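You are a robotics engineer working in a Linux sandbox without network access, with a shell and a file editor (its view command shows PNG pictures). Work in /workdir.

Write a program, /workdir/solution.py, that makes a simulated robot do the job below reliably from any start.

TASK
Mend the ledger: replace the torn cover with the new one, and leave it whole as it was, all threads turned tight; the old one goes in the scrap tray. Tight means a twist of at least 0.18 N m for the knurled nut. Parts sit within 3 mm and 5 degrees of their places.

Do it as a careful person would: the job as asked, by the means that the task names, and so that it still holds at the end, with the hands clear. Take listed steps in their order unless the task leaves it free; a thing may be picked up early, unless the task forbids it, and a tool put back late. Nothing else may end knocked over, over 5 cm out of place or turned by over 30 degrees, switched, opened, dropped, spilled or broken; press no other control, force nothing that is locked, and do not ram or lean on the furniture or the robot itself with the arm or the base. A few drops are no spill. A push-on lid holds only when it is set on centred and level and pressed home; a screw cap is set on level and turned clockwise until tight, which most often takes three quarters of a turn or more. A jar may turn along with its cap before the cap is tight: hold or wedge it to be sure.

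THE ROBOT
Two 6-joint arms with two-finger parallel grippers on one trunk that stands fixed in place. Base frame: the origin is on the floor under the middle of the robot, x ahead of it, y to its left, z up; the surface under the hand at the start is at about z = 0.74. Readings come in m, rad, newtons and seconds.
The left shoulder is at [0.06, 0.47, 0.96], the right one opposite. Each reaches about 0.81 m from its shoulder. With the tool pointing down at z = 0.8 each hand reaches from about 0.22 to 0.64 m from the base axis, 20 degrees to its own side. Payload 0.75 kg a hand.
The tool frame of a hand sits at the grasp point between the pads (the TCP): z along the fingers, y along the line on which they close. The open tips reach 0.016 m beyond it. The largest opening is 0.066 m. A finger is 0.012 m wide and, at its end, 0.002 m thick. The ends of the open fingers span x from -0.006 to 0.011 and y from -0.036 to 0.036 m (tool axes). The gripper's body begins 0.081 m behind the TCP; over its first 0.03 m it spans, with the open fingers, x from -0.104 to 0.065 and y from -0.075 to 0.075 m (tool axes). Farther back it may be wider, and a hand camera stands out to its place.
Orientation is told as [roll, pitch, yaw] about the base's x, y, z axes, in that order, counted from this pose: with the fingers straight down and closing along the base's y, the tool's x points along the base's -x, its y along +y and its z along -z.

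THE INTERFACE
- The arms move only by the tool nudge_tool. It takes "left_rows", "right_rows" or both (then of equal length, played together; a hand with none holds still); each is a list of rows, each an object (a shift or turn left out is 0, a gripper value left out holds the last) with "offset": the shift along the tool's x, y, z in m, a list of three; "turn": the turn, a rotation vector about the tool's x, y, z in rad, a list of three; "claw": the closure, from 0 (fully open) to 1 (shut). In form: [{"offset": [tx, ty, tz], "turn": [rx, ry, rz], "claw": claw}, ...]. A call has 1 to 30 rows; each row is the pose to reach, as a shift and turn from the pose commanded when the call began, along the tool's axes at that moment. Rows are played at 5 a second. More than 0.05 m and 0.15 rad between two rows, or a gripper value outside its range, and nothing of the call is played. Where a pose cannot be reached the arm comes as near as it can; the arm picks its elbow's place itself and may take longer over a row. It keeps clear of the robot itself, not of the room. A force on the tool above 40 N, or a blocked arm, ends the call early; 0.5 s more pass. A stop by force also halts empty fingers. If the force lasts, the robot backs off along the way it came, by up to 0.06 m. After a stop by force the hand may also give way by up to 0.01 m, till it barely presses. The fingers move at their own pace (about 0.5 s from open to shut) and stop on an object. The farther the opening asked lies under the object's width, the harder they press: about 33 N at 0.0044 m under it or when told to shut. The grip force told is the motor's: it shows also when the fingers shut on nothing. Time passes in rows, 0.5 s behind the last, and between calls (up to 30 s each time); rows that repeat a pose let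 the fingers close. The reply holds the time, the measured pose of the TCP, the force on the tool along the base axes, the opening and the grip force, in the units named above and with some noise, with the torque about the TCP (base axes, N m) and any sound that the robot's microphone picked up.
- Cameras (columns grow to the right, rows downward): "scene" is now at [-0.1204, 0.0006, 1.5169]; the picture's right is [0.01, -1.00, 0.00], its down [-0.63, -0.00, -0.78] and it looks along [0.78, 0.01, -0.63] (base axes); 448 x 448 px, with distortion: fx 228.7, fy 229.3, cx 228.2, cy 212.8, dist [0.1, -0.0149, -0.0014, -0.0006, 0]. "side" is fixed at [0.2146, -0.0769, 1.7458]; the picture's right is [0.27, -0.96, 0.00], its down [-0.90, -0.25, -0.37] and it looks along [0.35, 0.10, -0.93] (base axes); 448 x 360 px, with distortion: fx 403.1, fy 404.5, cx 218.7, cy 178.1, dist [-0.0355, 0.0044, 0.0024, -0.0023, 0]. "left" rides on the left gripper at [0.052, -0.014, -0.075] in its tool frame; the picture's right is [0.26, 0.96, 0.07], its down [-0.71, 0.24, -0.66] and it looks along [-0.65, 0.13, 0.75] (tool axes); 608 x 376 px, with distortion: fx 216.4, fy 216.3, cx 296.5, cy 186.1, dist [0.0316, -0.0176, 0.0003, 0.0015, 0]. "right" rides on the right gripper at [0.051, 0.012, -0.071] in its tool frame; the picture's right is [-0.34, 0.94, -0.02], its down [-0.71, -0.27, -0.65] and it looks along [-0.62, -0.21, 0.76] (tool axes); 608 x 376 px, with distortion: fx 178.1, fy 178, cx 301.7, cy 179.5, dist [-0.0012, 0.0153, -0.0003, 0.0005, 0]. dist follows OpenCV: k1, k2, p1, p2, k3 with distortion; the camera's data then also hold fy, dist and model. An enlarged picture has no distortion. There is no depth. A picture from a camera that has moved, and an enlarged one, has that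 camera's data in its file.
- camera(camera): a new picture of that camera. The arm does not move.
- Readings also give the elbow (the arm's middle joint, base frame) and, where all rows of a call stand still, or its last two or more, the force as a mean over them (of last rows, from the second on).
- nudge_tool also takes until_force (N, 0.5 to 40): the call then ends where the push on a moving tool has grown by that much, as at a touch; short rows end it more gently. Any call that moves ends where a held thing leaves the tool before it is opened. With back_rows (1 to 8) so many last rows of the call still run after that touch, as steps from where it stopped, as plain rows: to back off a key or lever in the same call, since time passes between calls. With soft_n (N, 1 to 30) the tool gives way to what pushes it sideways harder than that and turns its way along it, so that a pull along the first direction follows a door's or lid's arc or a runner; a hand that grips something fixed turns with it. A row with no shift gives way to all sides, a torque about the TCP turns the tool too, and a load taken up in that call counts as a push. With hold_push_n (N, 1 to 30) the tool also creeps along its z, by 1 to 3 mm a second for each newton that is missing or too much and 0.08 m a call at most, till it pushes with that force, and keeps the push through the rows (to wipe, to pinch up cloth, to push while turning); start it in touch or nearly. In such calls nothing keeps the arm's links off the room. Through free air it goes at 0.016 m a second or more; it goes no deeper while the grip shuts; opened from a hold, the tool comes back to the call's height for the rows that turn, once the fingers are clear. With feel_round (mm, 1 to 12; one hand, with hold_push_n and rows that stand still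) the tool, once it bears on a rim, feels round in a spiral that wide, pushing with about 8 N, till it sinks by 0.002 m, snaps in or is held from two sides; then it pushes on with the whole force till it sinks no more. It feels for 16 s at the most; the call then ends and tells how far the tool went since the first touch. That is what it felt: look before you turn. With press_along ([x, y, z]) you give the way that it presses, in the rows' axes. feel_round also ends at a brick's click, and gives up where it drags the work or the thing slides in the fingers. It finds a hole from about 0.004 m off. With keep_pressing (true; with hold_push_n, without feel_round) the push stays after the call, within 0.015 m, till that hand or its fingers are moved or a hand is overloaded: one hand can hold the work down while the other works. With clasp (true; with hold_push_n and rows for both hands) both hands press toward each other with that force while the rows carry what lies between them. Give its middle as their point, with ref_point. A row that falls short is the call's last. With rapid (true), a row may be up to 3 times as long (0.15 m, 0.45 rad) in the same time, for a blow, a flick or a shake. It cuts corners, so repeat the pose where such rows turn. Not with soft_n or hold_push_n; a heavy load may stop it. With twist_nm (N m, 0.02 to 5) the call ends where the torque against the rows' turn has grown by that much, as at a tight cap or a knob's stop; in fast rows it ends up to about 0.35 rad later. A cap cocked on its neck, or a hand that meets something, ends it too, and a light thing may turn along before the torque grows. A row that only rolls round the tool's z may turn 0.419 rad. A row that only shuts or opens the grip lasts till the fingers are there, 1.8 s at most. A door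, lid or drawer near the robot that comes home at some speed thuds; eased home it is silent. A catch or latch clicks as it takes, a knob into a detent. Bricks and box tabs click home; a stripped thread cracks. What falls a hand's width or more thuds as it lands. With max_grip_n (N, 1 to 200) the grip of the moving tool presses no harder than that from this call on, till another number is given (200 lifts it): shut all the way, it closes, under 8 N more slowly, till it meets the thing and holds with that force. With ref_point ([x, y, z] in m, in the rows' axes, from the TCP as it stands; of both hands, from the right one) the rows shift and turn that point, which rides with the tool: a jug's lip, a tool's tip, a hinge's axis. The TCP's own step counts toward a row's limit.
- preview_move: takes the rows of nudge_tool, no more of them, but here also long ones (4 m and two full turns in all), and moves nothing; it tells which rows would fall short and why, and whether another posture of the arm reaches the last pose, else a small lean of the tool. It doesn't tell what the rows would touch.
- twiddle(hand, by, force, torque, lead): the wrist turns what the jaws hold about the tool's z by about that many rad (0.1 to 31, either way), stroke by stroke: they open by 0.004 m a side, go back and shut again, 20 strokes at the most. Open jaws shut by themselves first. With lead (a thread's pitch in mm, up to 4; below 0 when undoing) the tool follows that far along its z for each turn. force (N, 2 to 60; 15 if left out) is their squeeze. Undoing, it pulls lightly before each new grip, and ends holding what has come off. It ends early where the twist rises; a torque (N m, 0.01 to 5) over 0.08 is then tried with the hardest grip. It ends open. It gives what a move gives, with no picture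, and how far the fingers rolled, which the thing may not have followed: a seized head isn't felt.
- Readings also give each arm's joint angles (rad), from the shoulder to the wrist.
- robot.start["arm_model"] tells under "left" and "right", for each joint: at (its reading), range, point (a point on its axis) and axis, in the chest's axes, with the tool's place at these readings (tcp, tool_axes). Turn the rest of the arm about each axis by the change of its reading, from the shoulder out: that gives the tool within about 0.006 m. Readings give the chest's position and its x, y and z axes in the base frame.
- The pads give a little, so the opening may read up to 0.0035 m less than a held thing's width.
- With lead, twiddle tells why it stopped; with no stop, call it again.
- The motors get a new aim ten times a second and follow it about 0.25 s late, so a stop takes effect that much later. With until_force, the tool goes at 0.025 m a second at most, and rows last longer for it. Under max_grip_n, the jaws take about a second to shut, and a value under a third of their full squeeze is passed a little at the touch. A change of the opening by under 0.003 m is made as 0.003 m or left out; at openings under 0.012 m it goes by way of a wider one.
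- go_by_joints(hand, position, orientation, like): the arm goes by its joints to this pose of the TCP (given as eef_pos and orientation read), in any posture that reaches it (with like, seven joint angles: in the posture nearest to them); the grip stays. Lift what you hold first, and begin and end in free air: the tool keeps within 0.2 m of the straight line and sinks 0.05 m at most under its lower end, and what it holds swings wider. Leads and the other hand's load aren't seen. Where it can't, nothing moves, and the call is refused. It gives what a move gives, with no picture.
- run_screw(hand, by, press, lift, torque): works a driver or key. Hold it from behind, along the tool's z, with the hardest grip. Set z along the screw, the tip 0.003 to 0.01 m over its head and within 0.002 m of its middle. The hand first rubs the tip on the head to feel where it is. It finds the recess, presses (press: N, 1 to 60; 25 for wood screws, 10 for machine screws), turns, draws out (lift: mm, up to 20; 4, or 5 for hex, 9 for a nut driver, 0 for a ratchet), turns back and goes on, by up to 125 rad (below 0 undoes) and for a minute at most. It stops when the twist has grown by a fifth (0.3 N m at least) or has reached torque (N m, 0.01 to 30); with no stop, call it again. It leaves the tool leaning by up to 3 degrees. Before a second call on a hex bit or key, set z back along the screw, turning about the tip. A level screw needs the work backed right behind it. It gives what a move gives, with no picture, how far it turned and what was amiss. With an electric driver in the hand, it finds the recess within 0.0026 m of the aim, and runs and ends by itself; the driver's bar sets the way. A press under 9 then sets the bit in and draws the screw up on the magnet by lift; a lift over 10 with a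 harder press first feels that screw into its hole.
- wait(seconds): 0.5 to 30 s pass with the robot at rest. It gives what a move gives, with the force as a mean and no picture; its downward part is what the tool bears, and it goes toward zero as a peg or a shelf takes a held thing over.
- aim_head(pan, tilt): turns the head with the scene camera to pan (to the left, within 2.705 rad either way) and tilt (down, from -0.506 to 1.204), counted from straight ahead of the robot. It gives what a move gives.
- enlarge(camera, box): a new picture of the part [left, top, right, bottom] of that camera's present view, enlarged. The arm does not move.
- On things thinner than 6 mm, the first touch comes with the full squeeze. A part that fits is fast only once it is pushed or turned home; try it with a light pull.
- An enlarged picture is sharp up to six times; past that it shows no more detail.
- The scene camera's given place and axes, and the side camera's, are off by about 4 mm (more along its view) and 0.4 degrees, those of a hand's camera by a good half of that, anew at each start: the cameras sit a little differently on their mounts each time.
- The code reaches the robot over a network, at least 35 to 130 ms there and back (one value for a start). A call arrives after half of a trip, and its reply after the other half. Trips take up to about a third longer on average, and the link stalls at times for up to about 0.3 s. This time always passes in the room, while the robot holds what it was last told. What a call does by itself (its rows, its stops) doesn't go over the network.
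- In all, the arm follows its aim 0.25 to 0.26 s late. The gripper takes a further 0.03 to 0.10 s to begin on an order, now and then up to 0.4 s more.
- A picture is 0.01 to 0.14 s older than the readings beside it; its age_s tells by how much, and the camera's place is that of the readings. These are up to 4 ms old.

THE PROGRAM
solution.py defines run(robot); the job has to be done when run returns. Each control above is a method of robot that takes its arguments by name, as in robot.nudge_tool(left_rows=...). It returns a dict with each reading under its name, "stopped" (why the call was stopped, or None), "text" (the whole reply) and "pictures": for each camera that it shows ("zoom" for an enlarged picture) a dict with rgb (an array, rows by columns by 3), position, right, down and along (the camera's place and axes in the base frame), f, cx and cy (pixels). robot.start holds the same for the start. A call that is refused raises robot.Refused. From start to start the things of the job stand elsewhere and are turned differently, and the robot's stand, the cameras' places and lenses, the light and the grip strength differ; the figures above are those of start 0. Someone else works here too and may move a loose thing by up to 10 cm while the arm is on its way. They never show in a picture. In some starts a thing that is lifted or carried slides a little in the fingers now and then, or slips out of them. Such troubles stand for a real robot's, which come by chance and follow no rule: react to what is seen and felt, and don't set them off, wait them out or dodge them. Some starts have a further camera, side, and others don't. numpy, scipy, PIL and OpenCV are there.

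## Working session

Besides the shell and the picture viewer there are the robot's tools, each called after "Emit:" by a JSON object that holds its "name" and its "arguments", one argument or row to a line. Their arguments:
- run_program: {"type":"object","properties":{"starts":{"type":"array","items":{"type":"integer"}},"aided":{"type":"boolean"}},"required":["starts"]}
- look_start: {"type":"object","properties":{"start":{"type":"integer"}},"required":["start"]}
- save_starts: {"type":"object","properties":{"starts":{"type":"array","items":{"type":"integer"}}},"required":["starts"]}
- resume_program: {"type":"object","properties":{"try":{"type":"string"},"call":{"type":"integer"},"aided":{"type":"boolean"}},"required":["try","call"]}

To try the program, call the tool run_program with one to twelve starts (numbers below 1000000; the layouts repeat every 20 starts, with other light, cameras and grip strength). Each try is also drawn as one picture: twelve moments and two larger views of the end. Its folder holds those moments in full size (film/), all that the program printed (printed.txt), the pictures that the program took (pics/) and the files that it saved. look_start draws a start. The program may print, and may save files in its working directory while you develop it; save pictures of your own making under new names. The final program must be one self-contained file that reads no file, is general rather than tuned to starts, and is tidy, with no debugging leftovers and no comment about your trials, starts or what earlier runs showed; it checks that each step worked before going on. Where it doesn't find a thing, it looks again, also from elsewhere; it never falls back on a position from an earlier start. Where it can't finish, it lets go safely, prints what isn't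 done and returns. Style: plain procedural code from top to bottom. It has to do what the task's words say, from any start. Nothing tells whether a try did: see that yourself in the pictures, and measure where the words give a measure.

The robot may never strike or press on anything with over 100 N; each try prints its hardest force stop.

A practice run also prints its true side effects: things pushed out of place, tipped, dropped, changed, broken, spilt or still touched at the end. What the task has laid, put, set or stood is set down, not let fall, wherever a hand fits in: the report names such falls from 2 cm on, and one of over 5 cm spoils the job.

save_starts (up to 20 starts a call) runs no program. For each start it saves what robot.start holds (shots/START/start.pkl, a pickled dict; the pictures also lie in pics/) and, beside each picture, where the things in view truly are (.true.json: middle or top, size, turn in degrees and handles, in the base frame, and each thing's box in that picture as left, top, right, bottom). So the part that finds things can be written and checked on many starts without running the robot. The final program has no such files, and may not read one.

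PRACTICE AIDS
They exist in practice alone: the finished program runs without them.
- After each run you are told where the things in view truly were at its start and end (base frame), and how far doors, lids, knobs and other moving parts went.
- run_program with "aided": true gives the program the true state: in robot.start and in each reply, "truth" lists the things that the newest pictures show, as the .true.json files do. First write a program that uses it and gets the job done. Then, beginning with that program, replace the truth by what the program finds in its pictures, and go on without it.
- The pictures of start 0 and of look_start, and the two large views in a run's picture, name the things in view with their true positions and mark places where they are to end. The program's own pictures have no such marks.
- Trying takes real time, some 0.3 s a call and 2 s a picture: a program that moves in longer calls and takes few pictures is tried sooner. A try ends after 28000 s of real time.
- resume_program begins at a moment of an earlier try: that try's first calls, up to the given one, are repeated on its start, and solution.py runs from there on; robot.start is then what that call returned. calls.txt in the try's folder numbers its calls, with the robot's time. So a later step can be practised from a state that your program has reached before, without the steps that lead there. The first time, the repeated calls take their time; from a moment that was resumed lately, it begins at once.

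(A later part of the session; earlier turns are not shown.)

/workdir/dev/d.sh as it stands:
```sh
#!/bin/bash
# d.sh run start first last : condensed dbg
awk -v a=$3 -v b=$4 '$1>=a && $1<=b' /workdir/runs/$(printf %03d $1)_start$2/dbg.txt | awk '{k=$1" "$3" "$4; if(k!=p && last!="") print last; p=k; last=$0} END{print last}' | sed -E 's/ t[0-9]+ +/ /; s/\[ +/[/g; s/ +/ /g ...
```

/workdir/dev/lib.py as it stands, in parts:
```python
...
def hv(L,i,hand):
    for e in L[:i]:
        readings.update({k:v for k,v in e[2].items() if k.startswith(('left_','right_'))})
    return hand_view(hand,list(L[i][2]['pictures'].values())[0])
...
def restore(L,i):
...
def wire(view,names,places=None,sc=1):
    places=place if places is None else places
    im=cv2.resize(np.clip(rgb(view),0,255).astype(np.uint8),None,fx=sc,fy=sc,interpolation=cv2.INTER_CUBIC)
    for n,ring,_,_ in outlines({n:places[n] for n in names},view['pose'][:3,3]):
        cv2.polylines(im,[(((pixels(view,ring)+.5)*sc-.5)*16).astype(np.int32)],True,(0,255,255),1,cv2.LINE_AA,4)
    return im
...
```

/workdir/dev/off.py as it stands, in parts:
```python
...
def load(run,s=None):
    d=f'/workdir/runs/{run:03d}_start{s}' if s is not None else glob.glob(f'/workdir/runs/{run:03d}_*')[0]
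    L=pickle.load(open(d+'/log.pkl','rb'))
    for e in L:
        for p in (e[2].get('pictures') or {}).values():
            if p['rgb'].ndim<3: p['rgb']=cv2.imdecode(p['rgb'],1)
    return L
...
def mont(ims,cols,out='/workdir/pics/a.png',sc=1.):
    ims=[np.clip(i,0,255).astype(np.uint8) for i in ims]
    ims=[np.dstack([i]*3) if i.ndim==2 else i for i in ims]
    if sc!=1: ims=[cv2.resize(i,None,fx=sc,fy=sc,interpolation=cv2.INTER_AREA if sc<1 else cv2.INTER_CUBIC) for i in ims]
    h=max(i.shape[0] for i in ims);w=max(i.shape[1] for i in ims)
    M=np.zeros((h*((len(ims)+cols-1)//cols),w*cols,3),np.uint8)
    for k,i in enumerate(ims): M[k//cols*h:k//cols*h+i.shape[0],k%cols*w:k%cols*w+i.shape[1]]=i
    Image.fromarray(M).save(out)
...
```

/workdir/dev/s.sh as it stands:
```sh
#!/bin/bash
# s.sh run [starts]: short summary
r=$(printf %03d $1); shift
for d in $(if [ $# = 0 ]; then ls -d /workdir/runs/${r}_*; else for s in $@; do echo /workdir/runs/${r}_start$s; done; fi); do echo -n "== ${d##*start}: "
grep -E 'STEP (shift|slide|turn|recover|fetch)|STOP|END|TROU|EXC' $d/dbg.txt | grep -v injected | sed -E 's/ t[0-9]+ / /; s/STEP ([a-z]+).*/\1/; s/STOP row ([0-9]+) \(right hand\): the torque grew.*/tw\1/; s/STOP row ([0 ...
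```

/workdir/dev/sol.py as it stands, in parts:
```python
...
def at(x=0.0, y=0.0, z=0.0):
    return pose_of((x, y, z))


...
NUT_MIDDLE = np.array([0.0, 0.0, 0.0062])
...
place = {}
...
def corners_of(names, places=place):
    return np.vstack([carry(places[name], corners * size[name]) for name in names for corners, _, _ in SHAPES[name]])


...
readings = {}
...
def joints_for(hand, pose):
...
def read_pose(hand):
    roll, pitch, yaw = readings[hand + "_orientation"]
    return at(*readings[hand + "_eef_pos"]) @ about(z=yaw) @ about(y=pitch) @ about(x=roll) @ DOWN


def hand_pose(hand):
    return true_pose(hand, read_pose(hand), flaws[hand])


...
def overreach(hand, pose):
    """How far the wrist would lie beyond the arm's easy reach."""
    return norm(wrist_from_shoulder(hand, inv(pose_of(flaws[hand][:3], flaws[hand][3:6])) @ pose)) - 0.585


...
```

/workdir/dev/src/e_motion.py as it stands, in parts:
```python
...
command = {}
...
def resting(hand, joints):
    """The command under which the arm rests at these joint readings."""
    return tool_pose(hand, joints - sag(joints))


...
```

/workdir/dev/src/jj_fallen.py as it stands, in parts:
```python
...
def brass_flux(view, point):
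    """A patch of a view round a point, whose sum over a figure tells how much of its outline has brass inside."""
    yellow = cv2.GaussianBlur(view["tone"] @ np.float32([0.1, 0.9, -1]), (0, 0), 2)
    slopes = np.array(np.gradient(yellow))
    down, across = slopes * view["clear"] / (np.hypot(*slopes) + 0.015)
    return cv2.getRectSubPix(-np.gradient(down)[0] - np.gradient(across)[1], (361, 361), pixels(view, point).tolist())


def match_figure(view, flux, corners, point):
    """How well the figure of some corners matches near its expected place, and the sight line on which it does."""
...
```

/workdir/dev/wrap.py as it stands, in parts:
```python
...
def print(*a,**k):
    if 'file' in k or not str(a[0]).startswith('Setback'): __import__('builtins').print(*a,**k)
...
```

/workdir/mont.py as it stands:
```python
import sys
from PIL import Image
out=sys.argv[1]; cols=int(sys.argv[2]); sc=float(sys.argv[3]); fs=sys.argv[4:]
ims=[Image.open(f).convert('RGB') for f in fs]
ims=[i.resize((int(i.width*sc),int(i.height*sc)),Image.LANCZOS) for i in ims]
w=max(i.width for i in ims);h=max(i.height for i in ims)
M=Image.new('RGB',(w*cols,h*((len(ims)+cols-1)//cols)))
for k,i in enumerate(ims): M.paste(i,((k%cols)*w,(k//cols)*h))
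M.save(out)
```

```bash
cd /workdir/dev; ls ../runs | tail -6; ./s.sh 60; grep -E 'STAGE|POSE|TROU' ../runs/060_start6/dbg.txt | cut -c1-200 | head -40
```

```text
058_start329
059_start324
060_start10
060_start324
060_start6
060_start8
== 10: 90 slide|114 shift|393 fetch|393 T:scrap_torn_cover>fetch_torn_cover>least_pitch|403 fetch|403 T:scrap_torn_cover>fetch_torn_cover>least_pitch|413 fetch|413 T:scrap_torn_cover>fetch_torn_cover>least_pitch|423 fetch|423 T:scrap_torn_cover>fetch_torn_cover>least_pitch|693 recover|708 turn|733 recover|793 recover|807 turn|830 recover|886 recover|901 turn|924 recover|985 recover|1000 turn|1023 recover|1293 shift|1321 END real 1939 cpu 155|
== 324: 95 slide|104 lost10|104 T:slide_new_cover>glide>note_command|120 slide|145 slide|154 lost9|154 T:slide_new_cover>glide>note_command|167 slide|707 lost6|707 T:attempt>glide>note_command|719 recover|767 recover|782 turn|808 recover|848 lost6|848 T:attempt>glide>note_command|860 recover|910 recover|925 turn|948 recover|1004 recover|1018 turn|1042 recover|1101 recover|1115 turn|1138 recover|1435 shift|1463 END real 2270 cpu 155|
== 6: 90 slide|99 lost15|99 T:slide_new_cover>glide>note_command|113 slide|135 shift|310 lost11|310 T:stroke>spin>note_command|322 recover|715 T:attempt>reach_nut>see_brass|727 recover|776 recover|799 recover|822 recover|843 recover|866 recover|888 recover|910 recover|932 recover|955 recover|979 recover|1002 recover|1025 recover|1047 recover|1071 recover|1084 turn|1091 T:turn_nut_up>grip>check_grip|1103 recover|1126 recover|1140 turn|1147 T:turn_nut_up>grip>check_grip|1158 END real 1689 cpu 188|
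== 8: 90 slide|113 slide|624 recover|638 turn|664 recover|723 recover|737 turn|763 recover|821 recover|836 turn|860 recover|899 lost16|899 T:attempt>glide>note_command|910 recover|925 turn|933 lost11|933 T:turn_nut_up>glide>note_command|944 recover|959 turn|982 recover|997 turn|1022 recover|1037 turn|1061 recover|1109 recover|1124 turn|1147 recover|1183 lost10|1183 T:move_over>glide>note_command|1194 recover|1452 shift|1479 END real 2131 cpu 177|
99 t111 TROUBLE the right hand was stopped: stopped in row 15 (right hand): the held thing left the tool; the commanded pose is now the measured one see_through>attempt>make_room>slide_new_cover>glide
310 t446 TROUBLE the right hand was stopped: stopped in row 11 (right hand): the held thing left the tool; the commanded pose is now the measured one see_through>attempt>take_nut_off>unscrew>stroke>sp
337 t473 POSE nut1 [ 0.5027 -0.1243  0.7986] 0 0.81 true [ 0.488 -0.123  0.808] 0
337 t473 POSE nut1 [ 0.5028 -0.1244  0.7985] 0 0.76 true [ 0.488 -0.123  0.808] 0
710 t974 STAGE [ 0.616  -0.504   0.7393] 0.041575197
715 t981 TROUBLE the second nut isn't where it should be see_through>attempt>reach_nut>see_brass
742 t1010 POSE nut1 [ 0.4441 -0.3336  0.7467] 0 0.84 true [ 0.43  -0.333  0.755] 0
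742 t1010 POSE nut1 [ 0.444  -0.3337  0.7468] 0 0.83 true [ 0.43  -0.333  0.755] 0
742 t1010 STAGE [ 0.628  -0.172   0.7393] 0.024
767 t1054 STAGED
790 t1076 POSE nut1 [ 0.6227 -0.1707  0.7602] 0 0.58 true [ 0.618 -0.167  0.755] 0
790 t1076 POSE nut1 [ 0.6113 -0.1715  0.7729] 156 0.37 true [ 0.618 -0.167  0.755] 0
813 t1103 POSE nut1 [ 0.618  -0.1713  0.764 ] 0 0.58 true [ 0.618 -0.167  0.755] 0
813 t1103 POSE nut1 [ 0.6091 -0.1722  0.7771] 26 0.35 true [ 0.618 -0.167  0.755] 0
835 t1128 POSE nut1 [ 0.6218 -0.171   0.7622] 0 0.58 true [ 0.618 -0.167  0.755] 0
835 t1128 POSE nut1 [ 0.6124 -0.1717  0.7738] 26 0.36 true [ 0.618 -0.167  0.755] 0
858 t1155 POSE nut1 [ 0.6221 -0.171   0.7611] 0 0.58 true [ 0.618 -0.167  0.755] 0
858 t1155 POSE nut1 [ 0.6068 -0.1719  0.7776] 26 0.37 true [ 0.618 -0.167  0.755] 0
880 t1180 POSE nut1 [ 0.6217 -0.1709  0.7624] 0 0.58 true [ 0.618 -0.167  0.755] 0
880 t1180 POSE nut1 [ 0.6065 -0.172   0.7783] 26 0.36 true [ 0.618 -0.167  0.755] 0
901 t1204 POSE nut1 [ 0.6233 -0.1706  0.7595] 0 0.58 true [ 0.618 -0.167  0.755] 0
901 t1204 POSE nut1 [ 0.6086 -0.172   0.7762] 24 0.38 true [ 0.618 -0.167  0.755] 0
924 t1230 POSE nut1 [ 0.6186 -0.1714  0.7642] 0 0.58 true [ 0.618 -0.167  0.755] 0
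924 t1230 POSE nut1 [ 0.6123 -0.1718  0.774 ] 26 0.35 true [ 0.618 -0.167  0.755] 0
946 t1255 POSE nut1 [ 0.6223 -0.1708  0.7609] 0 0.58 true [ 0.618 -0.167  0.755] 0
946 t1255 POSE nut1 [ 0.6082 -0.172   0.7765] 24 0.37 true [ 0.618 -0.167  0.755] 0
970 t1283 POSE nut1 [ 0.6226 -0.1699  0.755 ] 0 0.58 true [ 0.618 -0.167  0.755] 0
970 t1283 POSE nut1 [ 0.616  -0.17    0.7599] 24 0.41 true [ 0.618 -0.167  0.755] 0
993 t1309 POSE nut1 [ 0.6239 -0.1702  0.756 ] 0 0.58 true [ 0.618 -0.167  0.755] 0
993 t1309 POSE nut1 [ 0.6106 -0.1721  0.7735] 24 0.42 true [ 0.618 -0.167  0.755] 0
1017 t1337 POSE nut1 [ 0.6222 -0.1701  0.7563] 0 0.58 true [ 0.618 -0.167  0.755] 0
1017 t1337 POSE nut1 [ 0.6137 -0.1717  0.7703] 24 0.4 true [ 0.618 -0.167  0.755] 0
1039 t1362 POSE nut1 [ 0.6223 -0.1709  0.7617] 0 0.58 true [ 0.618 -0.167  0.755] 0
1039 t1362 POSE nut1 [ 0.6093 -0.1719  0.7753] 24 0.36 true [ 0.618 -0.167  0.755] 0
1062 t1389 POSE nut1 [ 0.6226 -0.1709  0.7608] 0 0.58 true [ 0.618 -0.167  0.755] 0
1062 t1389 POSE nut1 [ 0.6072 -0.172   0.7778] 24 0.37 true [ 0.618 -0.167  0.755] 0
1084 t1414 POSE nut1 [ 0.6253 -0.1689  0.7498] 0 0.58 true [ 0.618 -0.167  0.755] 0
1084 t1414 POSE nut1 [ 0.6202 -0.171   0.763 ] 19 0.49 true [ 0.618 -0.167  0.755] 0
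1091 t1432 TROUBLE the fingers don't have the second nut see_through>attempt>take_nut_off>recover_nut>turn_nut_up>grip>check_grip
1117 t1459 POSE nut1 [ 0.6218 -0.1709  0.762 ] 0 0.58 true [ 0.618 -0.167  0.755] 0
```

```bash
cd /workdir/dev; cat t13.py; python v.py 60 6 776 790 | cut -c1-200; ./d.sh 60 10 360 440
```

```text
from lib import *
sol.dbg=print
run,s=int(sys.argv[1]),int(sys.argv[2]); L=load(run,s)
idx=[i for i,e in enumerate(L) if e[2].get('who','').endswith('inspect_nut>snap')]
rows=[]
for k in map(int,sys.argv[3:]):
    r=idx[3*k:3*k+3]; restore(L,r[-1]-1); name=sorted(in_doubt)[-1]; V=[hv(L,i,'right') for i in r]; t=time.time(); P,_=nut_pose(V,name,carry(place[name],NUT_MIDDLE)); P,_=nut_pose(V,name,carry(P,NUT_MIDDLE)); ims=[]
    if P is not None: print(k,carry(P,NUT_MIDDLE),round(np.degrees(tilt_of(P))),round(float(hole_contrast(V,P)),2),round(float(hole_contrast(V,P@at(z=.0124)@about(x=np.pi))),2),round(time.time()-t,1))
    for v in V:
        im=wire(v,[name],{name:P}) if P is not None else np.clip(rgb(v),0,255).astype(np.uint8).copy()
        ims.append(cv2.resize(im[38:338,154:454],(200,200),interpolation=cv2.INTER_AREA))
    rows.append(np.vstack(ims))
cv2.imwrite('/workdir/pics/a.png',np.hstack(rows)[...,::-1])
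    776 TRUE back [417 -68 776 -87   0] new  [416 -69 786 -87   0] knur [ 358 -135  802    0    0] knur [ 618 -167  755    0    0] torn [569 314 759  80   0] scra [ 567  321  751 -100    0]
777 inspect_nut>set_opening r [ 282.1 -517.6 1040.9] F [-3  1 -4] Mz -0.04 w 66.1 
778 move_over>travel r [ 551.8 -210.5  874. ] F [-14  -7   0] Mz 0.11 w 66.1 
779 move_over>glide r [ 553.5 -209.4  844.5] F [ 1 -1  4] Mz 0.13 w 66.1 
782 withdraw>glide r [ 553.3 -209.2  856.9] F [ 1  0 -5] Mz -0.02 w 66.1 
783 move_over>travel r [ 547.1 -139.6  875.3] F [-17 -11  -2] Mz 0.13 w 66.1 
784 move_over>glide r [ 547.  -139.6  845.3] F [2 1 4] Mz 0.15 w 66.1 
787 move_over>travel r [ 532.4 -131.9  858.8] F [ 0  0 -6] Mz 0.13 w 66.1 
788 move_over>glide r [ 533.1 -130.5  842.9] F [18 12 -1] Mz 0.12 w 66.1 
360 fit torn 0.98 99 d [0.2 -0.2 0.2] [0. -0. 0.] -> [478.3 -0.2 822.6] 90.2 0.4
365 fit torn 0.80 99 d [3.2 1.2 3.2] [-0.8 -1. -0.1] -> [477.3 3. 825.9] 90.1 0.8
374 fit torn 0.86 99 d [-2.8 0.4 -3.5] [0.3 0.6 0.5] -> [476.8 0.6 821.9] 90.5 0.3
377 fit tray 0.74 99 d [1.1 -0.5 0. ] [-0. -0. -0.1] -> [548.7 128.4 736.2] 81.6 0.0
379 fit torn 1.02 99 d [-0.6 -0.2 0.4] [-0. 0.3 0.1] -> [494. 166.2 814.6] 81.6 0.4
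384 STEP scrap_torn_cover
392 fit tray 0.92 136 d [-0. 0. 0.] [0. 0. 0.] -> [546.1 128. 736.2] 82.0 0.0
393 fit torn 0.82 161 d [0. -0.2 -0.2] [0.2 -0. 0. ] -> [594.7 136.8 728.8] 83.2 8.3
393 STEP fetch_torn_cover
393 TROUBLE the torn cover is out of reach see_through>attempt>scrap_torn_cover>fetch_torn_cover>least_pitch
395 STEP scrap_torn_cover
402 fit tray 0.92 136 d [0. 0. 0.] [0. 0. 0.] -> [546.1 128. 736.2] 82.0 0.0
403 fit torn 0.79 165 d [-0. 0. 0.] [0.1 -0. 0. ] -> [595.4 136.5 728. ] 83.0 8.3
403 STEP fetch_torn_cover
403 TROUBLE the torn cover is out of reach see_through>attempt>scrap_torn_cover>fetch_torn_cover>least_pitch
405 STEP scrap_torn_cover
412 fit tray 0.93 136 d [0. -0. 0.] [0. 0. -0.] -> [546.1 128. 736.2] 82.0 0.0
413 fit torn 0.79 165 d [-0. -0. -0.1] [0.4 -0. 0. ] -> [595.7 136.7 727.8] 83.1 8.0
413 STEP fetch_torn_cover
413 TROUBLE the torn cover is out of reach see_through>attempt>scrap_torn_cover>fetch_torn_cover>least_pitch
415 STEP scrap_torn_cover
422 fit tray 0.92 136 d [-0. -0. 0.] [0. 0. -0.] -> [546.1 128. 736.2] 82.0 0.0
423 fit torn 0.81 163 d [0. 0.3 0.3] [-0.1 -0. 0. ] -> [593.9 136.7 729.7] 83.2 8.1
423 STEP fetch_torn_cover
423 TROUBLE the torn cover is out of reach see_through>attempt>scrap_torn_cover>fetch_torn_cover>least_pitch
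425 STEP scrap_torn_cover
432 fit tray 0.92 136 d [-0. -0. 0.] [0. 0. 0.] -> [546.1 128. 736.2] 82.0 0.0
433 fit torn 0.68 154 d [-0.1 0.3 0.3] [0. 0. -0.] -> [582.5 135.8 741.2] 81.9 0.5
434 fit torn 0.65 144 d [-0.1 0.3 0.5] [-0.2 0.1 -0. ] -> [576.7 134.2 752.1] 80.7 6.0
435 fit torn 0.67 145 d [-0. 0. 0.] [0.1 0. 0. ] -> [583.4 135.9 740.3] 81.9 0.5
436 fit torn 0.70 171 d [0. 0. 0.] [-0. 0. 0.] -> [460.8 -257.3 754.2] 166.8 1.9
436 STEP fit_new_cover
```

```bash
cd /workdir; ls runs/060_start6/pics | grep -E '^7[789].*png'; python mont.py pics/a.png 3 1 $(ls runs/060_start6/pics/*.png | grep -E '/(77[7-9]|78[0-9]|790)_')
```

```text
773_scene.png
774_zoom.png
775_zoom.png
776_zoom.png
777_zoom.png
782_zoom.png
787_zoom.png
792_zoom.png
798_zoom.png
```

View /workdir/pics/a.png

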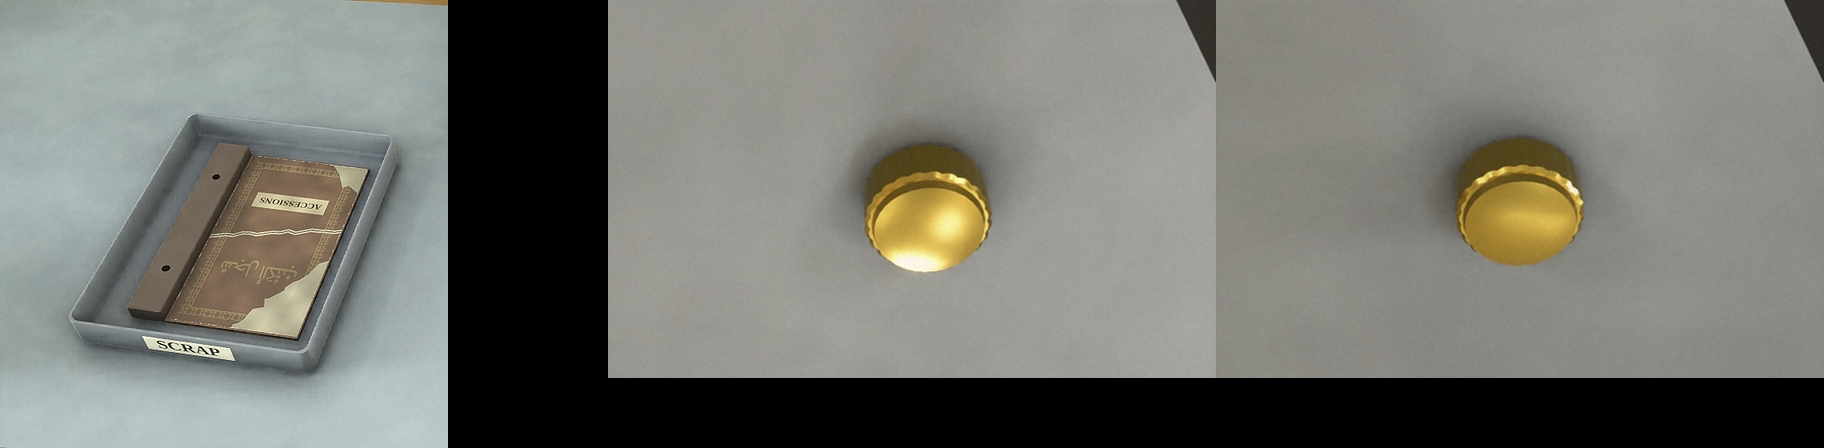

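```bash
cd /workdir; python mont.py pics/a.png 3 1 runs/060_start6/pics/792_zoom.png runs/060_start10/fits/0393_torn.jpg runs/060_start10/pics/394_zoom.png; cd dev; python v.py 60 10 379 393 | cut -c1-260
```

```text
    379 TRUE back [ 491 -137  763 -102    0] new  [ 460 -316  744 -103    0] knur [ 384 -418  743    0    0] knur [ 461 -445  743    0    0] torn [432 182 823  -8   1] scra [547 135 740 172   0]
380 lay_in_tray>glide l [612.6 197.6 820.1] F [-13   4   0] Mz 0.06 w 31.3 
    380 TRUE torn [551 148 802  -8   1]
381 touch_down>glide l [610.5 205.5 779.5] F [ 5 -1  0] Mz 0.02 w 31.3 
    381 TRUE torn [543 150 761  -8   1]
382 touch_down>creep l [607.4 205.1 767.9] F [ 9 -2  0] Mz 0.04 w 31.3 
    382 TRUE torn [536 146 750  -8   1]
383 lay_in_tray>touch_down l [601.7 210.7 768.9] F [24 -6  0] Mz -0.06 w 31.3 
    383 TRUE torn [527 149 751  -8   2]
384 let_go>set_opening l [594.4 214.3 772.2] F [21 -5 -6] Mz -0.06 w 38.4 
    384 TRUE torn [522 152 748  -8   0]
385 withdraw>glide l [590.5 217.1 865.4] F [ 2 -1 -5] Mz -0.04 w 38.4 
386 park>travel l [ 282.2  515.8 1040.9] F [5 0 4] Mz -0.08 w 38.4 
387 park>travel r [ 282.5 -516.  1040.4] F [6 0 2] Mz 0.14 w 47.1 Traceback (most recent call last):
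  File "/workdir/mont.py", line 4, in <module>
    ims=[Image.open(f).convert('RGB') for f in fs]
         ~~~~~~~~~~^^^
    fp = builtins.open(filename, "rb")
FileNotFoundError: [Errno 2] No such file or directory: 'runs/060_start10/pics/394_zoom.png'
```

View /workdir/pics/a.png

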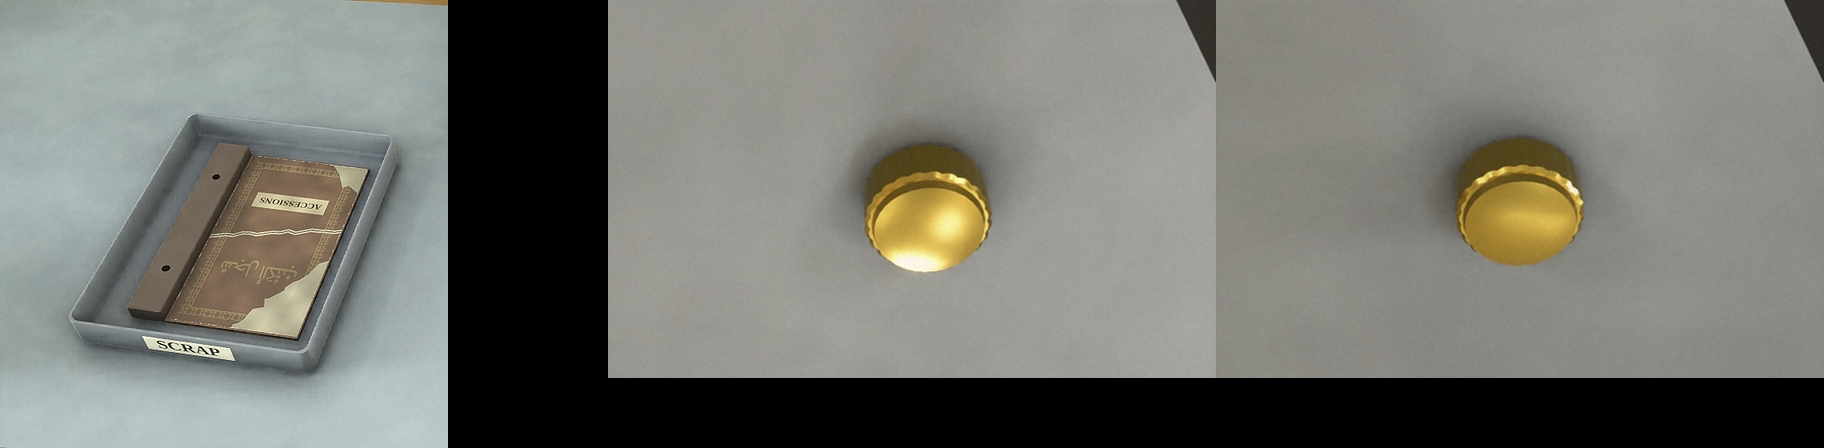

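```bash
cd /workdir; python mont.py pics/a.png 3 1 runs/060_start6/pics/792_zoom.png runs/060_start10/fits/0393_torn.jpg runs/060_start10/fits/0379_torn.jpg; cd dev; python - <<'E'
import pickle,glob,numpy as np
# sideways force and drift during the left hand's touch-down in the tray, over earlier dev runs
for d in sorted(glob.glob('/workdir/runs/0[456]*_start*/log.pkl')):
    s=int(d.split('start')[1].split('/')[0])
    if s%20 not in(10,2,3,13,5): continue
    L=pickle.load(open(d,'rb'))
    E=[e[2] for e in L if 'lay_in_tray>' in e[2].get('who','') and ('touch_down' in e[2]['who'] or 'let_go' in e[2]['who'])]
    if E: print(d[14:-8],np.round(np.array(E[0]['left_eef_pos'])*1e3),np.round((np.array(E[-1]['left_eef_pos'])-E[0]['left_eef_pos'])*1e3),[int(np.hypot(*e['left_ft_force'][:2])) for e in E],np.round(E[0]['left_joint angles'][3:],2))
E
```

```text
040_start30 [609. 215. 786.] [-15.   6. -11.] [6, 21, 16, 23] [ 0.47  0.52  1.46 -1.55]
042_start42 [390. 169. 782.] [ 2. -2. -3.] [1, 7, 2, 1] [ 1.83 -0.77  0.77  1.89]
043_start45 [360. 238. 763.] [ 0. -1. -5.] [5, 6, 2, 0] [ 2.2  -1.07  0.49  2.07]
043_start50 [610. 209. 773.] [ 2.  1. -6.] [11, 16, 0, 13, 8] [ 0.51  0.52  1.4  -1.57]
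044_start53 [317. 312. 772.] [ 5. -3. -1.] [5, 12, 1, 1] [ 2.56 -1.69  0.32  2.45]
046_start62 [392. 171. 785.] [ 1. -2. -4.] [6, 8, 2, 1] [ 1.83 -0.76  0.78  1.87]
046_start63 [370. 244. 775.] [ 3. -3. -1.] [3, 8, 0, 1] [ 2.18 -1.09  0.57  2.14]
046_start65 [359. 236. 763.] [ 1. -2. -4.] [5, 2, 0, 0] [ 2.18 -1.05  0.51  2.08]
046_start70 [610. 208. 775.] [ 0. -1. -6.] [16, 5, 10, 9] [ 0.57  0.52  1.36 -1.58]
049_start73 [320. 310. 769.] [ 4. -2. -0.] [6, 13, 0, 0] [ 2.56 -1.76  0.32  2.51]
052_start82 [392. 169. 783.] [ 1. -0. -3.] [2, 11, 4, 0] [ 1.83 -0.78  0.76  1.89]
052_start83 [372. 239. 772.] [ 2. -1. -2.] [7, 8, 3, 2] [ 2.14 -1.    0.58  2.04]
052_start85 [361. 235. 765.] [ 1. -1. -5.] [3, 4, 2, 0] [ 2.18 -1.06  0.51  2.06]
056_start213 [320. 310. 771.] [ 3. -2. -2.] [5, 10, 1, 1] [ 2.55 -1.67  0.34  2.44]
060_start10 [610. 214. 783.] [-16.   8.  -7.] [5, 8, 24, 21] [ 0.46  0.52  1.46 -1.56]
```

View /workdir/pics/a.png

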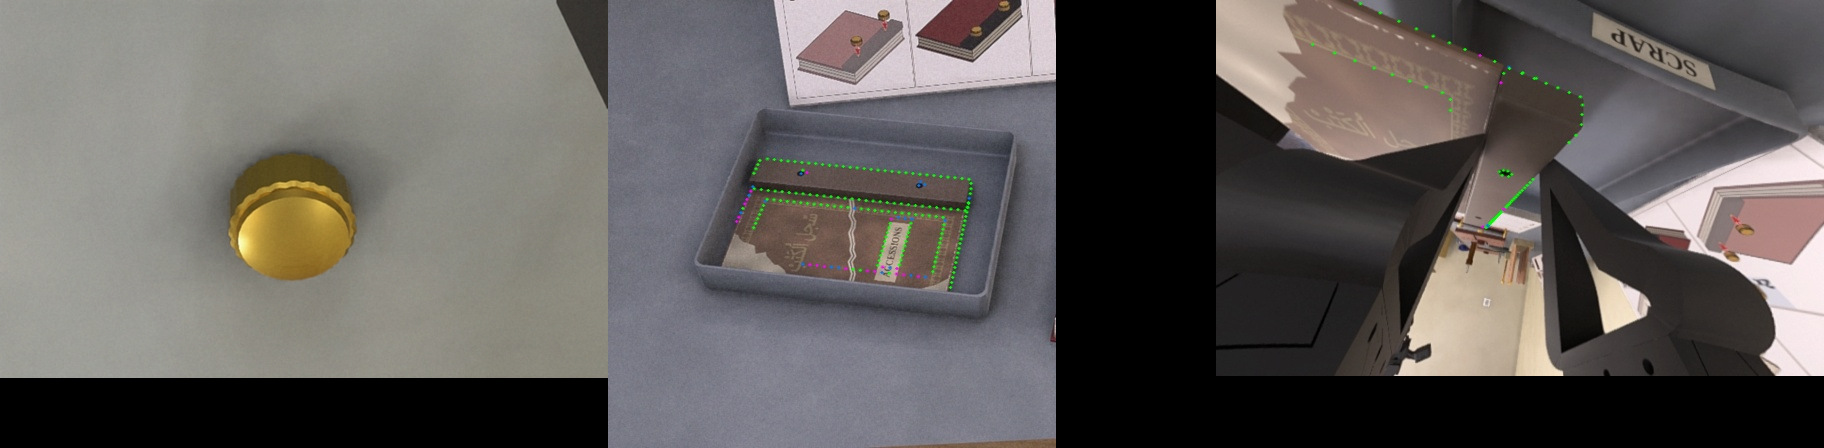

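```bash
cd /workdir/dev; cat > t33.py <<'E'
from lib import *
import re,collections
L=load(60,10)
for i in range(374,385):
    if L[i][0] in('nudge_tool','go_by_joints'):
        restore(L,i); print(i,L[i][2]['who'][-30:],((command['left']-resting('left',joints_for('left',read_pose('left'))))[:3,3]*1e3).round(1),round(overreach('left',hand_pose('left')),4),L[i][2]['left_joint angles'][3],L[i][2]['text'].split('\n')[0][:260])
L=load(60,6)
for i in (781,786,790):
    restore(L,i-1); v=hv(L,i,'right'); m=np.array([.632,-.168,.7465])
    s,d=match_figure(v,brass_flux(v,m),corners_of(['nut1'],{'nut1':at(*m-NUT_MIDDLE)}),m); e=v['pose'][:3,3]
    print(i,round(s,2),e,e+d*(m[2]-e[2])/d[2],readings['right_joint angles'],place['nut1'][:3,3], L[i-2][2]['text'].split('\n')[0][:200])
E
python t33.py
```

```text
375 er>lay_in_tray>move_over>glide [0.9 1.6 3. ] -0.092 1.443 t: 519.5
380 p_torn_cover>lay_in_tray>glide [ 0.4  0.1 -3.7] 0.0196 0.328 t: 526.2
381 r>lay_in_tray>touch_down>glide [  3.1  -5.6 -11.2] 0.0162 0.461 t: 528.0
382 r>lay_in_tray>touch_down>creep [  3.2  -6.1 -11.3] 0.0125 0.538 t: 530.0
383 n_cover>lay_in_tray>touch_down [ 5.7 -5.5 -0.9] 0.0085 0.604 t: 530.7
384 lay_in_tray>let_go>set_opening [ 7.3 -3.4 -3.1] 0.0038 0.674 t: 532.1
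781 0.78 [ 0.5056 -0.2225  0.9144] [ 0.6311 -0.1688  0.7465] [0.48, 0.789, 0.0, 1.037, 0.051, 1.314, 0.033] [ 0.6326 -0.1664  0.7393] t: 1067.1
786 0.77 [ 0.5039 -0.1145  0.9148] [ 0.6309 -0.1682  0.7465] [0.592, 0.944, 0.0, 0.737, 0.051, 1.457, 0.946] [ 0.6326 -0.1664  0.7393] t: 1072.0
790 0.02 [ 0.521  -0.0818  0.9111] [ 0.6363 -0.1859  0.7465] [0.62, 0.918, 0.0, 0.799, 0.047, 1.429, 1.772] [ 0.6326 -0.1664  0.7393] t: 1075.4
```

```bash
cd /workdir/dev; cat > t33.py <<'E'
from lib import *
L=load(60,10)
for i in (380,381): print(i,[l[:400] for l in L[i][2]['text'].split('\n') if not l.startswith(('left_','right_','chest','head','t:','truth'))])
L=load(60,6)
for i in (787,788): print(i,[l[:400] for l in L[i][2]['text'].split('\n') if not l.startswith(('left_','right_','chest','head','t:','truth'))])
ims=[]
for i in (781,786,790):
    restore(L,i-1); v=hv(L,i,'right'); ims.append(wire(v,['nut1'])); print(v['middle'],v['focal'])
mont(ims,3)
E
python t33.py; sed -n 1,60p src/c_vision.py
```

```text
380 ["left joints allow a turn about the tool's z of: [1.396, -4.538]"]
381 ['left hand out of reach, approached as far as the arm can: row 6 (row 6: joint 2 at its end (1 is at the shoulder); short by 0.006 m and 0.017 rad)', "left joints allow a turn about the tool's z of: [1.396, -4.538]"]
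787 []
788 ["right joints allow a turn about the tool's z of: [1.222, -4.712]"]
[212.8 174.3] [1012.1 1012.1]
[212.8 179.5] [1012.1 1012.1]
[-87.4 270.4] [864.6 864.6]

# ---------------------------------------------------------------- seeing

def tone(colour):
    return np.log(np.asarray(colour, np.float32) + 15)


def view_of(picture):
    """A picture with its lens and the camera's pose as they are told."""
    pose = np.eye(4)
    pose[:3] = np.transpose([picture[key] for key in ("right", "down", "along", "position")])
    return {"tone": tone(picture["rgb"]), "pose": pose, "dist": picture.get("dist", [0] * 5),
            "focal": np.array([picture["f"], picture.get("fy", picture["f"])]),
            "middle": np.array([picture["cx"], picture["cy"]]),
            "clear": np.pad(np.ones(np.subtract(picture["rgb"].shape[:2], 6), np.float32), 3)}


def pixels(view, points, pose=None):
    local = carry(inv(view["pose"] if pose is None else pose), points)
    depth = np.maximum(local[..., 2], 0.35 * np.hypot(local[..., 0], local[..., 1]))
    x, y = local[..., 0] / depth, local[..., 1] / depth
    k1, k2, p1, p2, k3 = view["dist"]
    r = np.minimum(x * x + y * y, 3.0)
    swell = 1 + r * (k1 + r * (k2 + r * k3))
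    bent = np.stack([x * swell + 2 * p1 * x * y + p2 * (r + 2 * x * x),
                     y * swell + 2 * p2 * x * y + p1 * (r + 2 * y * y)], -1)
    return bent * view["focal"] + view["middle"]


def sample(image, spots):
    spots = spots.astype(np.float32)
    return cv2.remap(image, spots[..., 0], spots[..., 1], cv2.INTER_LINEAR)


def shadow(points, eye, height):
    """Where the sight lines through the points meet a level plane."""
    drop = np.maximum(eye[2] - points[..., 2:], 0.002)
    return eye[:2] + (points[..., :2] - eye[:2]) * (eye[2] - height) / drop


def outlines(places, eye):
    """The outline of each part as the eye sees it, in the order in which they cover each other."""
    found = []
    for name in sorted(places, key=lambda n: places[n][2, 3] + LAYER.get(n, 0)):
        for corners, colour, weight in SHAPES[name]:
            corners = carry(places[name], corners * size[name])
            hull = cv2.convexHull(shadow(corners, eye, eye[2] - 1).astype(np.float32), returnPoints=False)
            found.append((name, corners[hull[:, 0]], tone(colour), weight))
    return found


def expected_edges(view, names, places):
    """Points on the visible outlines of the named things, with the change of colour across each."""
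    eye = view["pose"][:3, 3]
    parts = outlines(places, eye)
    rows = []
    for number, (name, ring, _, weight) in enumerate(parts):
        if name in names and weight:
            steps = np.roll(ring, -1, 0) - ring
            lengths = np.r_[0, np.cumsum(norm(steps))]
```

View /workdir/pics/a.png

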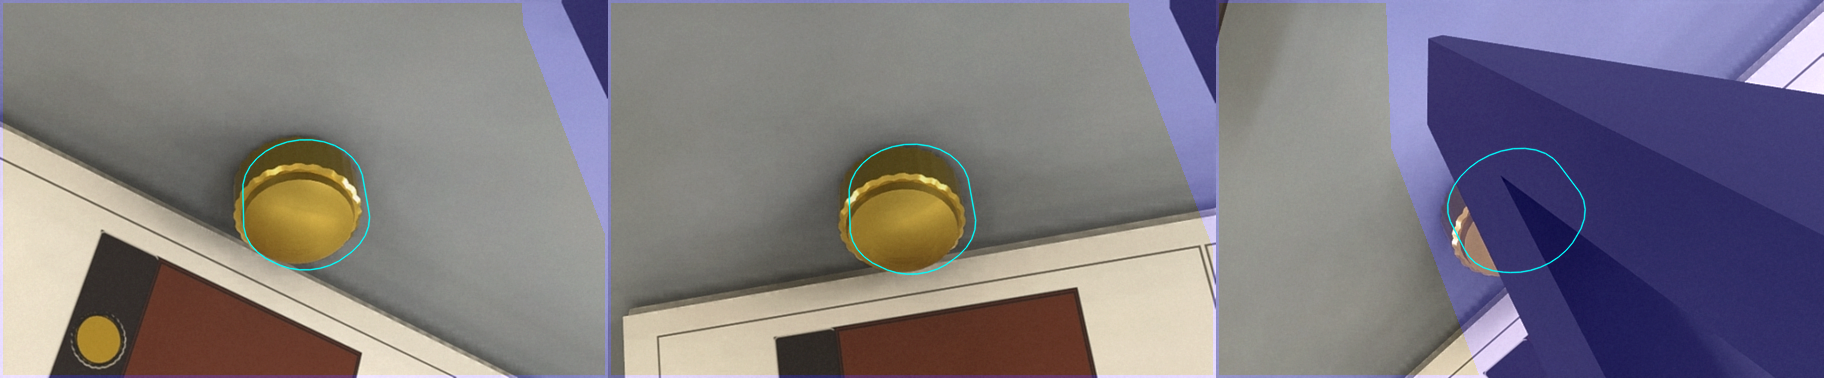

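```bash
cd /workdir/dev; cat > t34.py <<'E'
import pickle,glob,re,collections,sys
S=pickle.load(open('/workdir/shots/0/start.pkl','rb'))
m=S['arm_model']['left']; print([j['range'] for j in m['joints']] if 'joints' in m else m)
C=collections.defaultdict(list);n=0
for d in sorted(glob.glob(sys.argv[1])):
    L=pickle.load(open(d,'rb')); n+=1
    for i,e in enumerate(L):
        t=e[2].get('text','')
        if 'out of reach' in t:
            l=[l for l in t.split('\n') if 'out of reach' in l][0]
            rows=len(e[1].get('left_rows') or e[1].get('right_rows') or [])
            C[e[2]['who'].split('attempt>')[-1]].append(f"{d[14:-8]}:{i} n{rows} {l.split('can: ')[1]}".replace(' (1 is at the shoulder)',''))
print(n)
for k,v in C.items(): print(k,len(v),*[x[:170] for x in v[-3:]],sep='\n   ')
E
python t34.py '/workdir/runs/0[456]*_start*/log.pkl'
```

```text
{'at': [1.07669, 0.43162, 0.00017, 1.00967, 0.00035, 1.72473, 1.07058], 'range': [[-3.05433, 3.05433], [-1.81514, 1.22173], [0.0, 0.0], [0.03491, 3.10669], [-3.05433, 3.05433], [-1.8326, 2.19911], [-3.05433, 3.05433]], 'point': [[0.06, 0.47, -0.048], [0.06, 0.47, 0.0], [0.06, 0.47, 0.0], [0.1452, 0.3119, 0.2476], [0.2392, 0.1373, 0.2734], [0.2863, 0.05, 0.2863], [0.285, 0.0522, 0.1816]], 'axis': [[0.0, 0.0, -1.0], [0.8804, 0.4743, 0.0], [0.0, 0.0, 0.0], [0.8804, 0.4743, 0.0], [-0.4703, 0.873, -0.1292], [0.8804, 0.4742, -0.0003], [0.0118, -0.0212, 0.9997]], 'slides': [False, False, False, False, False, False, False], 'tcp': [0.284, 0.0542, 0.0866], 'tool_axes': [[-0.9999, 0.0052, 0.0111], [0.0054, 0.9998, 0.0212], [-0.011, 0.0212, -0.9997]]}
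94
scrap_torn_cover>lay_in_tray>touch_down>glide>glide
   1
   040_start30:696 n8 row 7 (row 7: joint 2 at its end; short by 0.006 m and 0.017 rad)
take_nut_off>recover_nut>turn_nut_up>glide
   1
   049_start78:296 n7 row 2 (row 2: the arm would meet the robot's body; short by 0.005 m and 0.0 rad)
scrap_torn_cover>overview>park>withdraw>glide
   1
   052_start86:387 n25 row 22 (row 22: joint 4, 6 at its end; short by 0.009 m and 0.0 rad)
scrap_torn_cover>lay_in_tray>touch_down>glide
   1
   060_start10:381 n7 row 6 (row 6: joint 2 at its end; short by 0.006 m and 0.017 rad)
```

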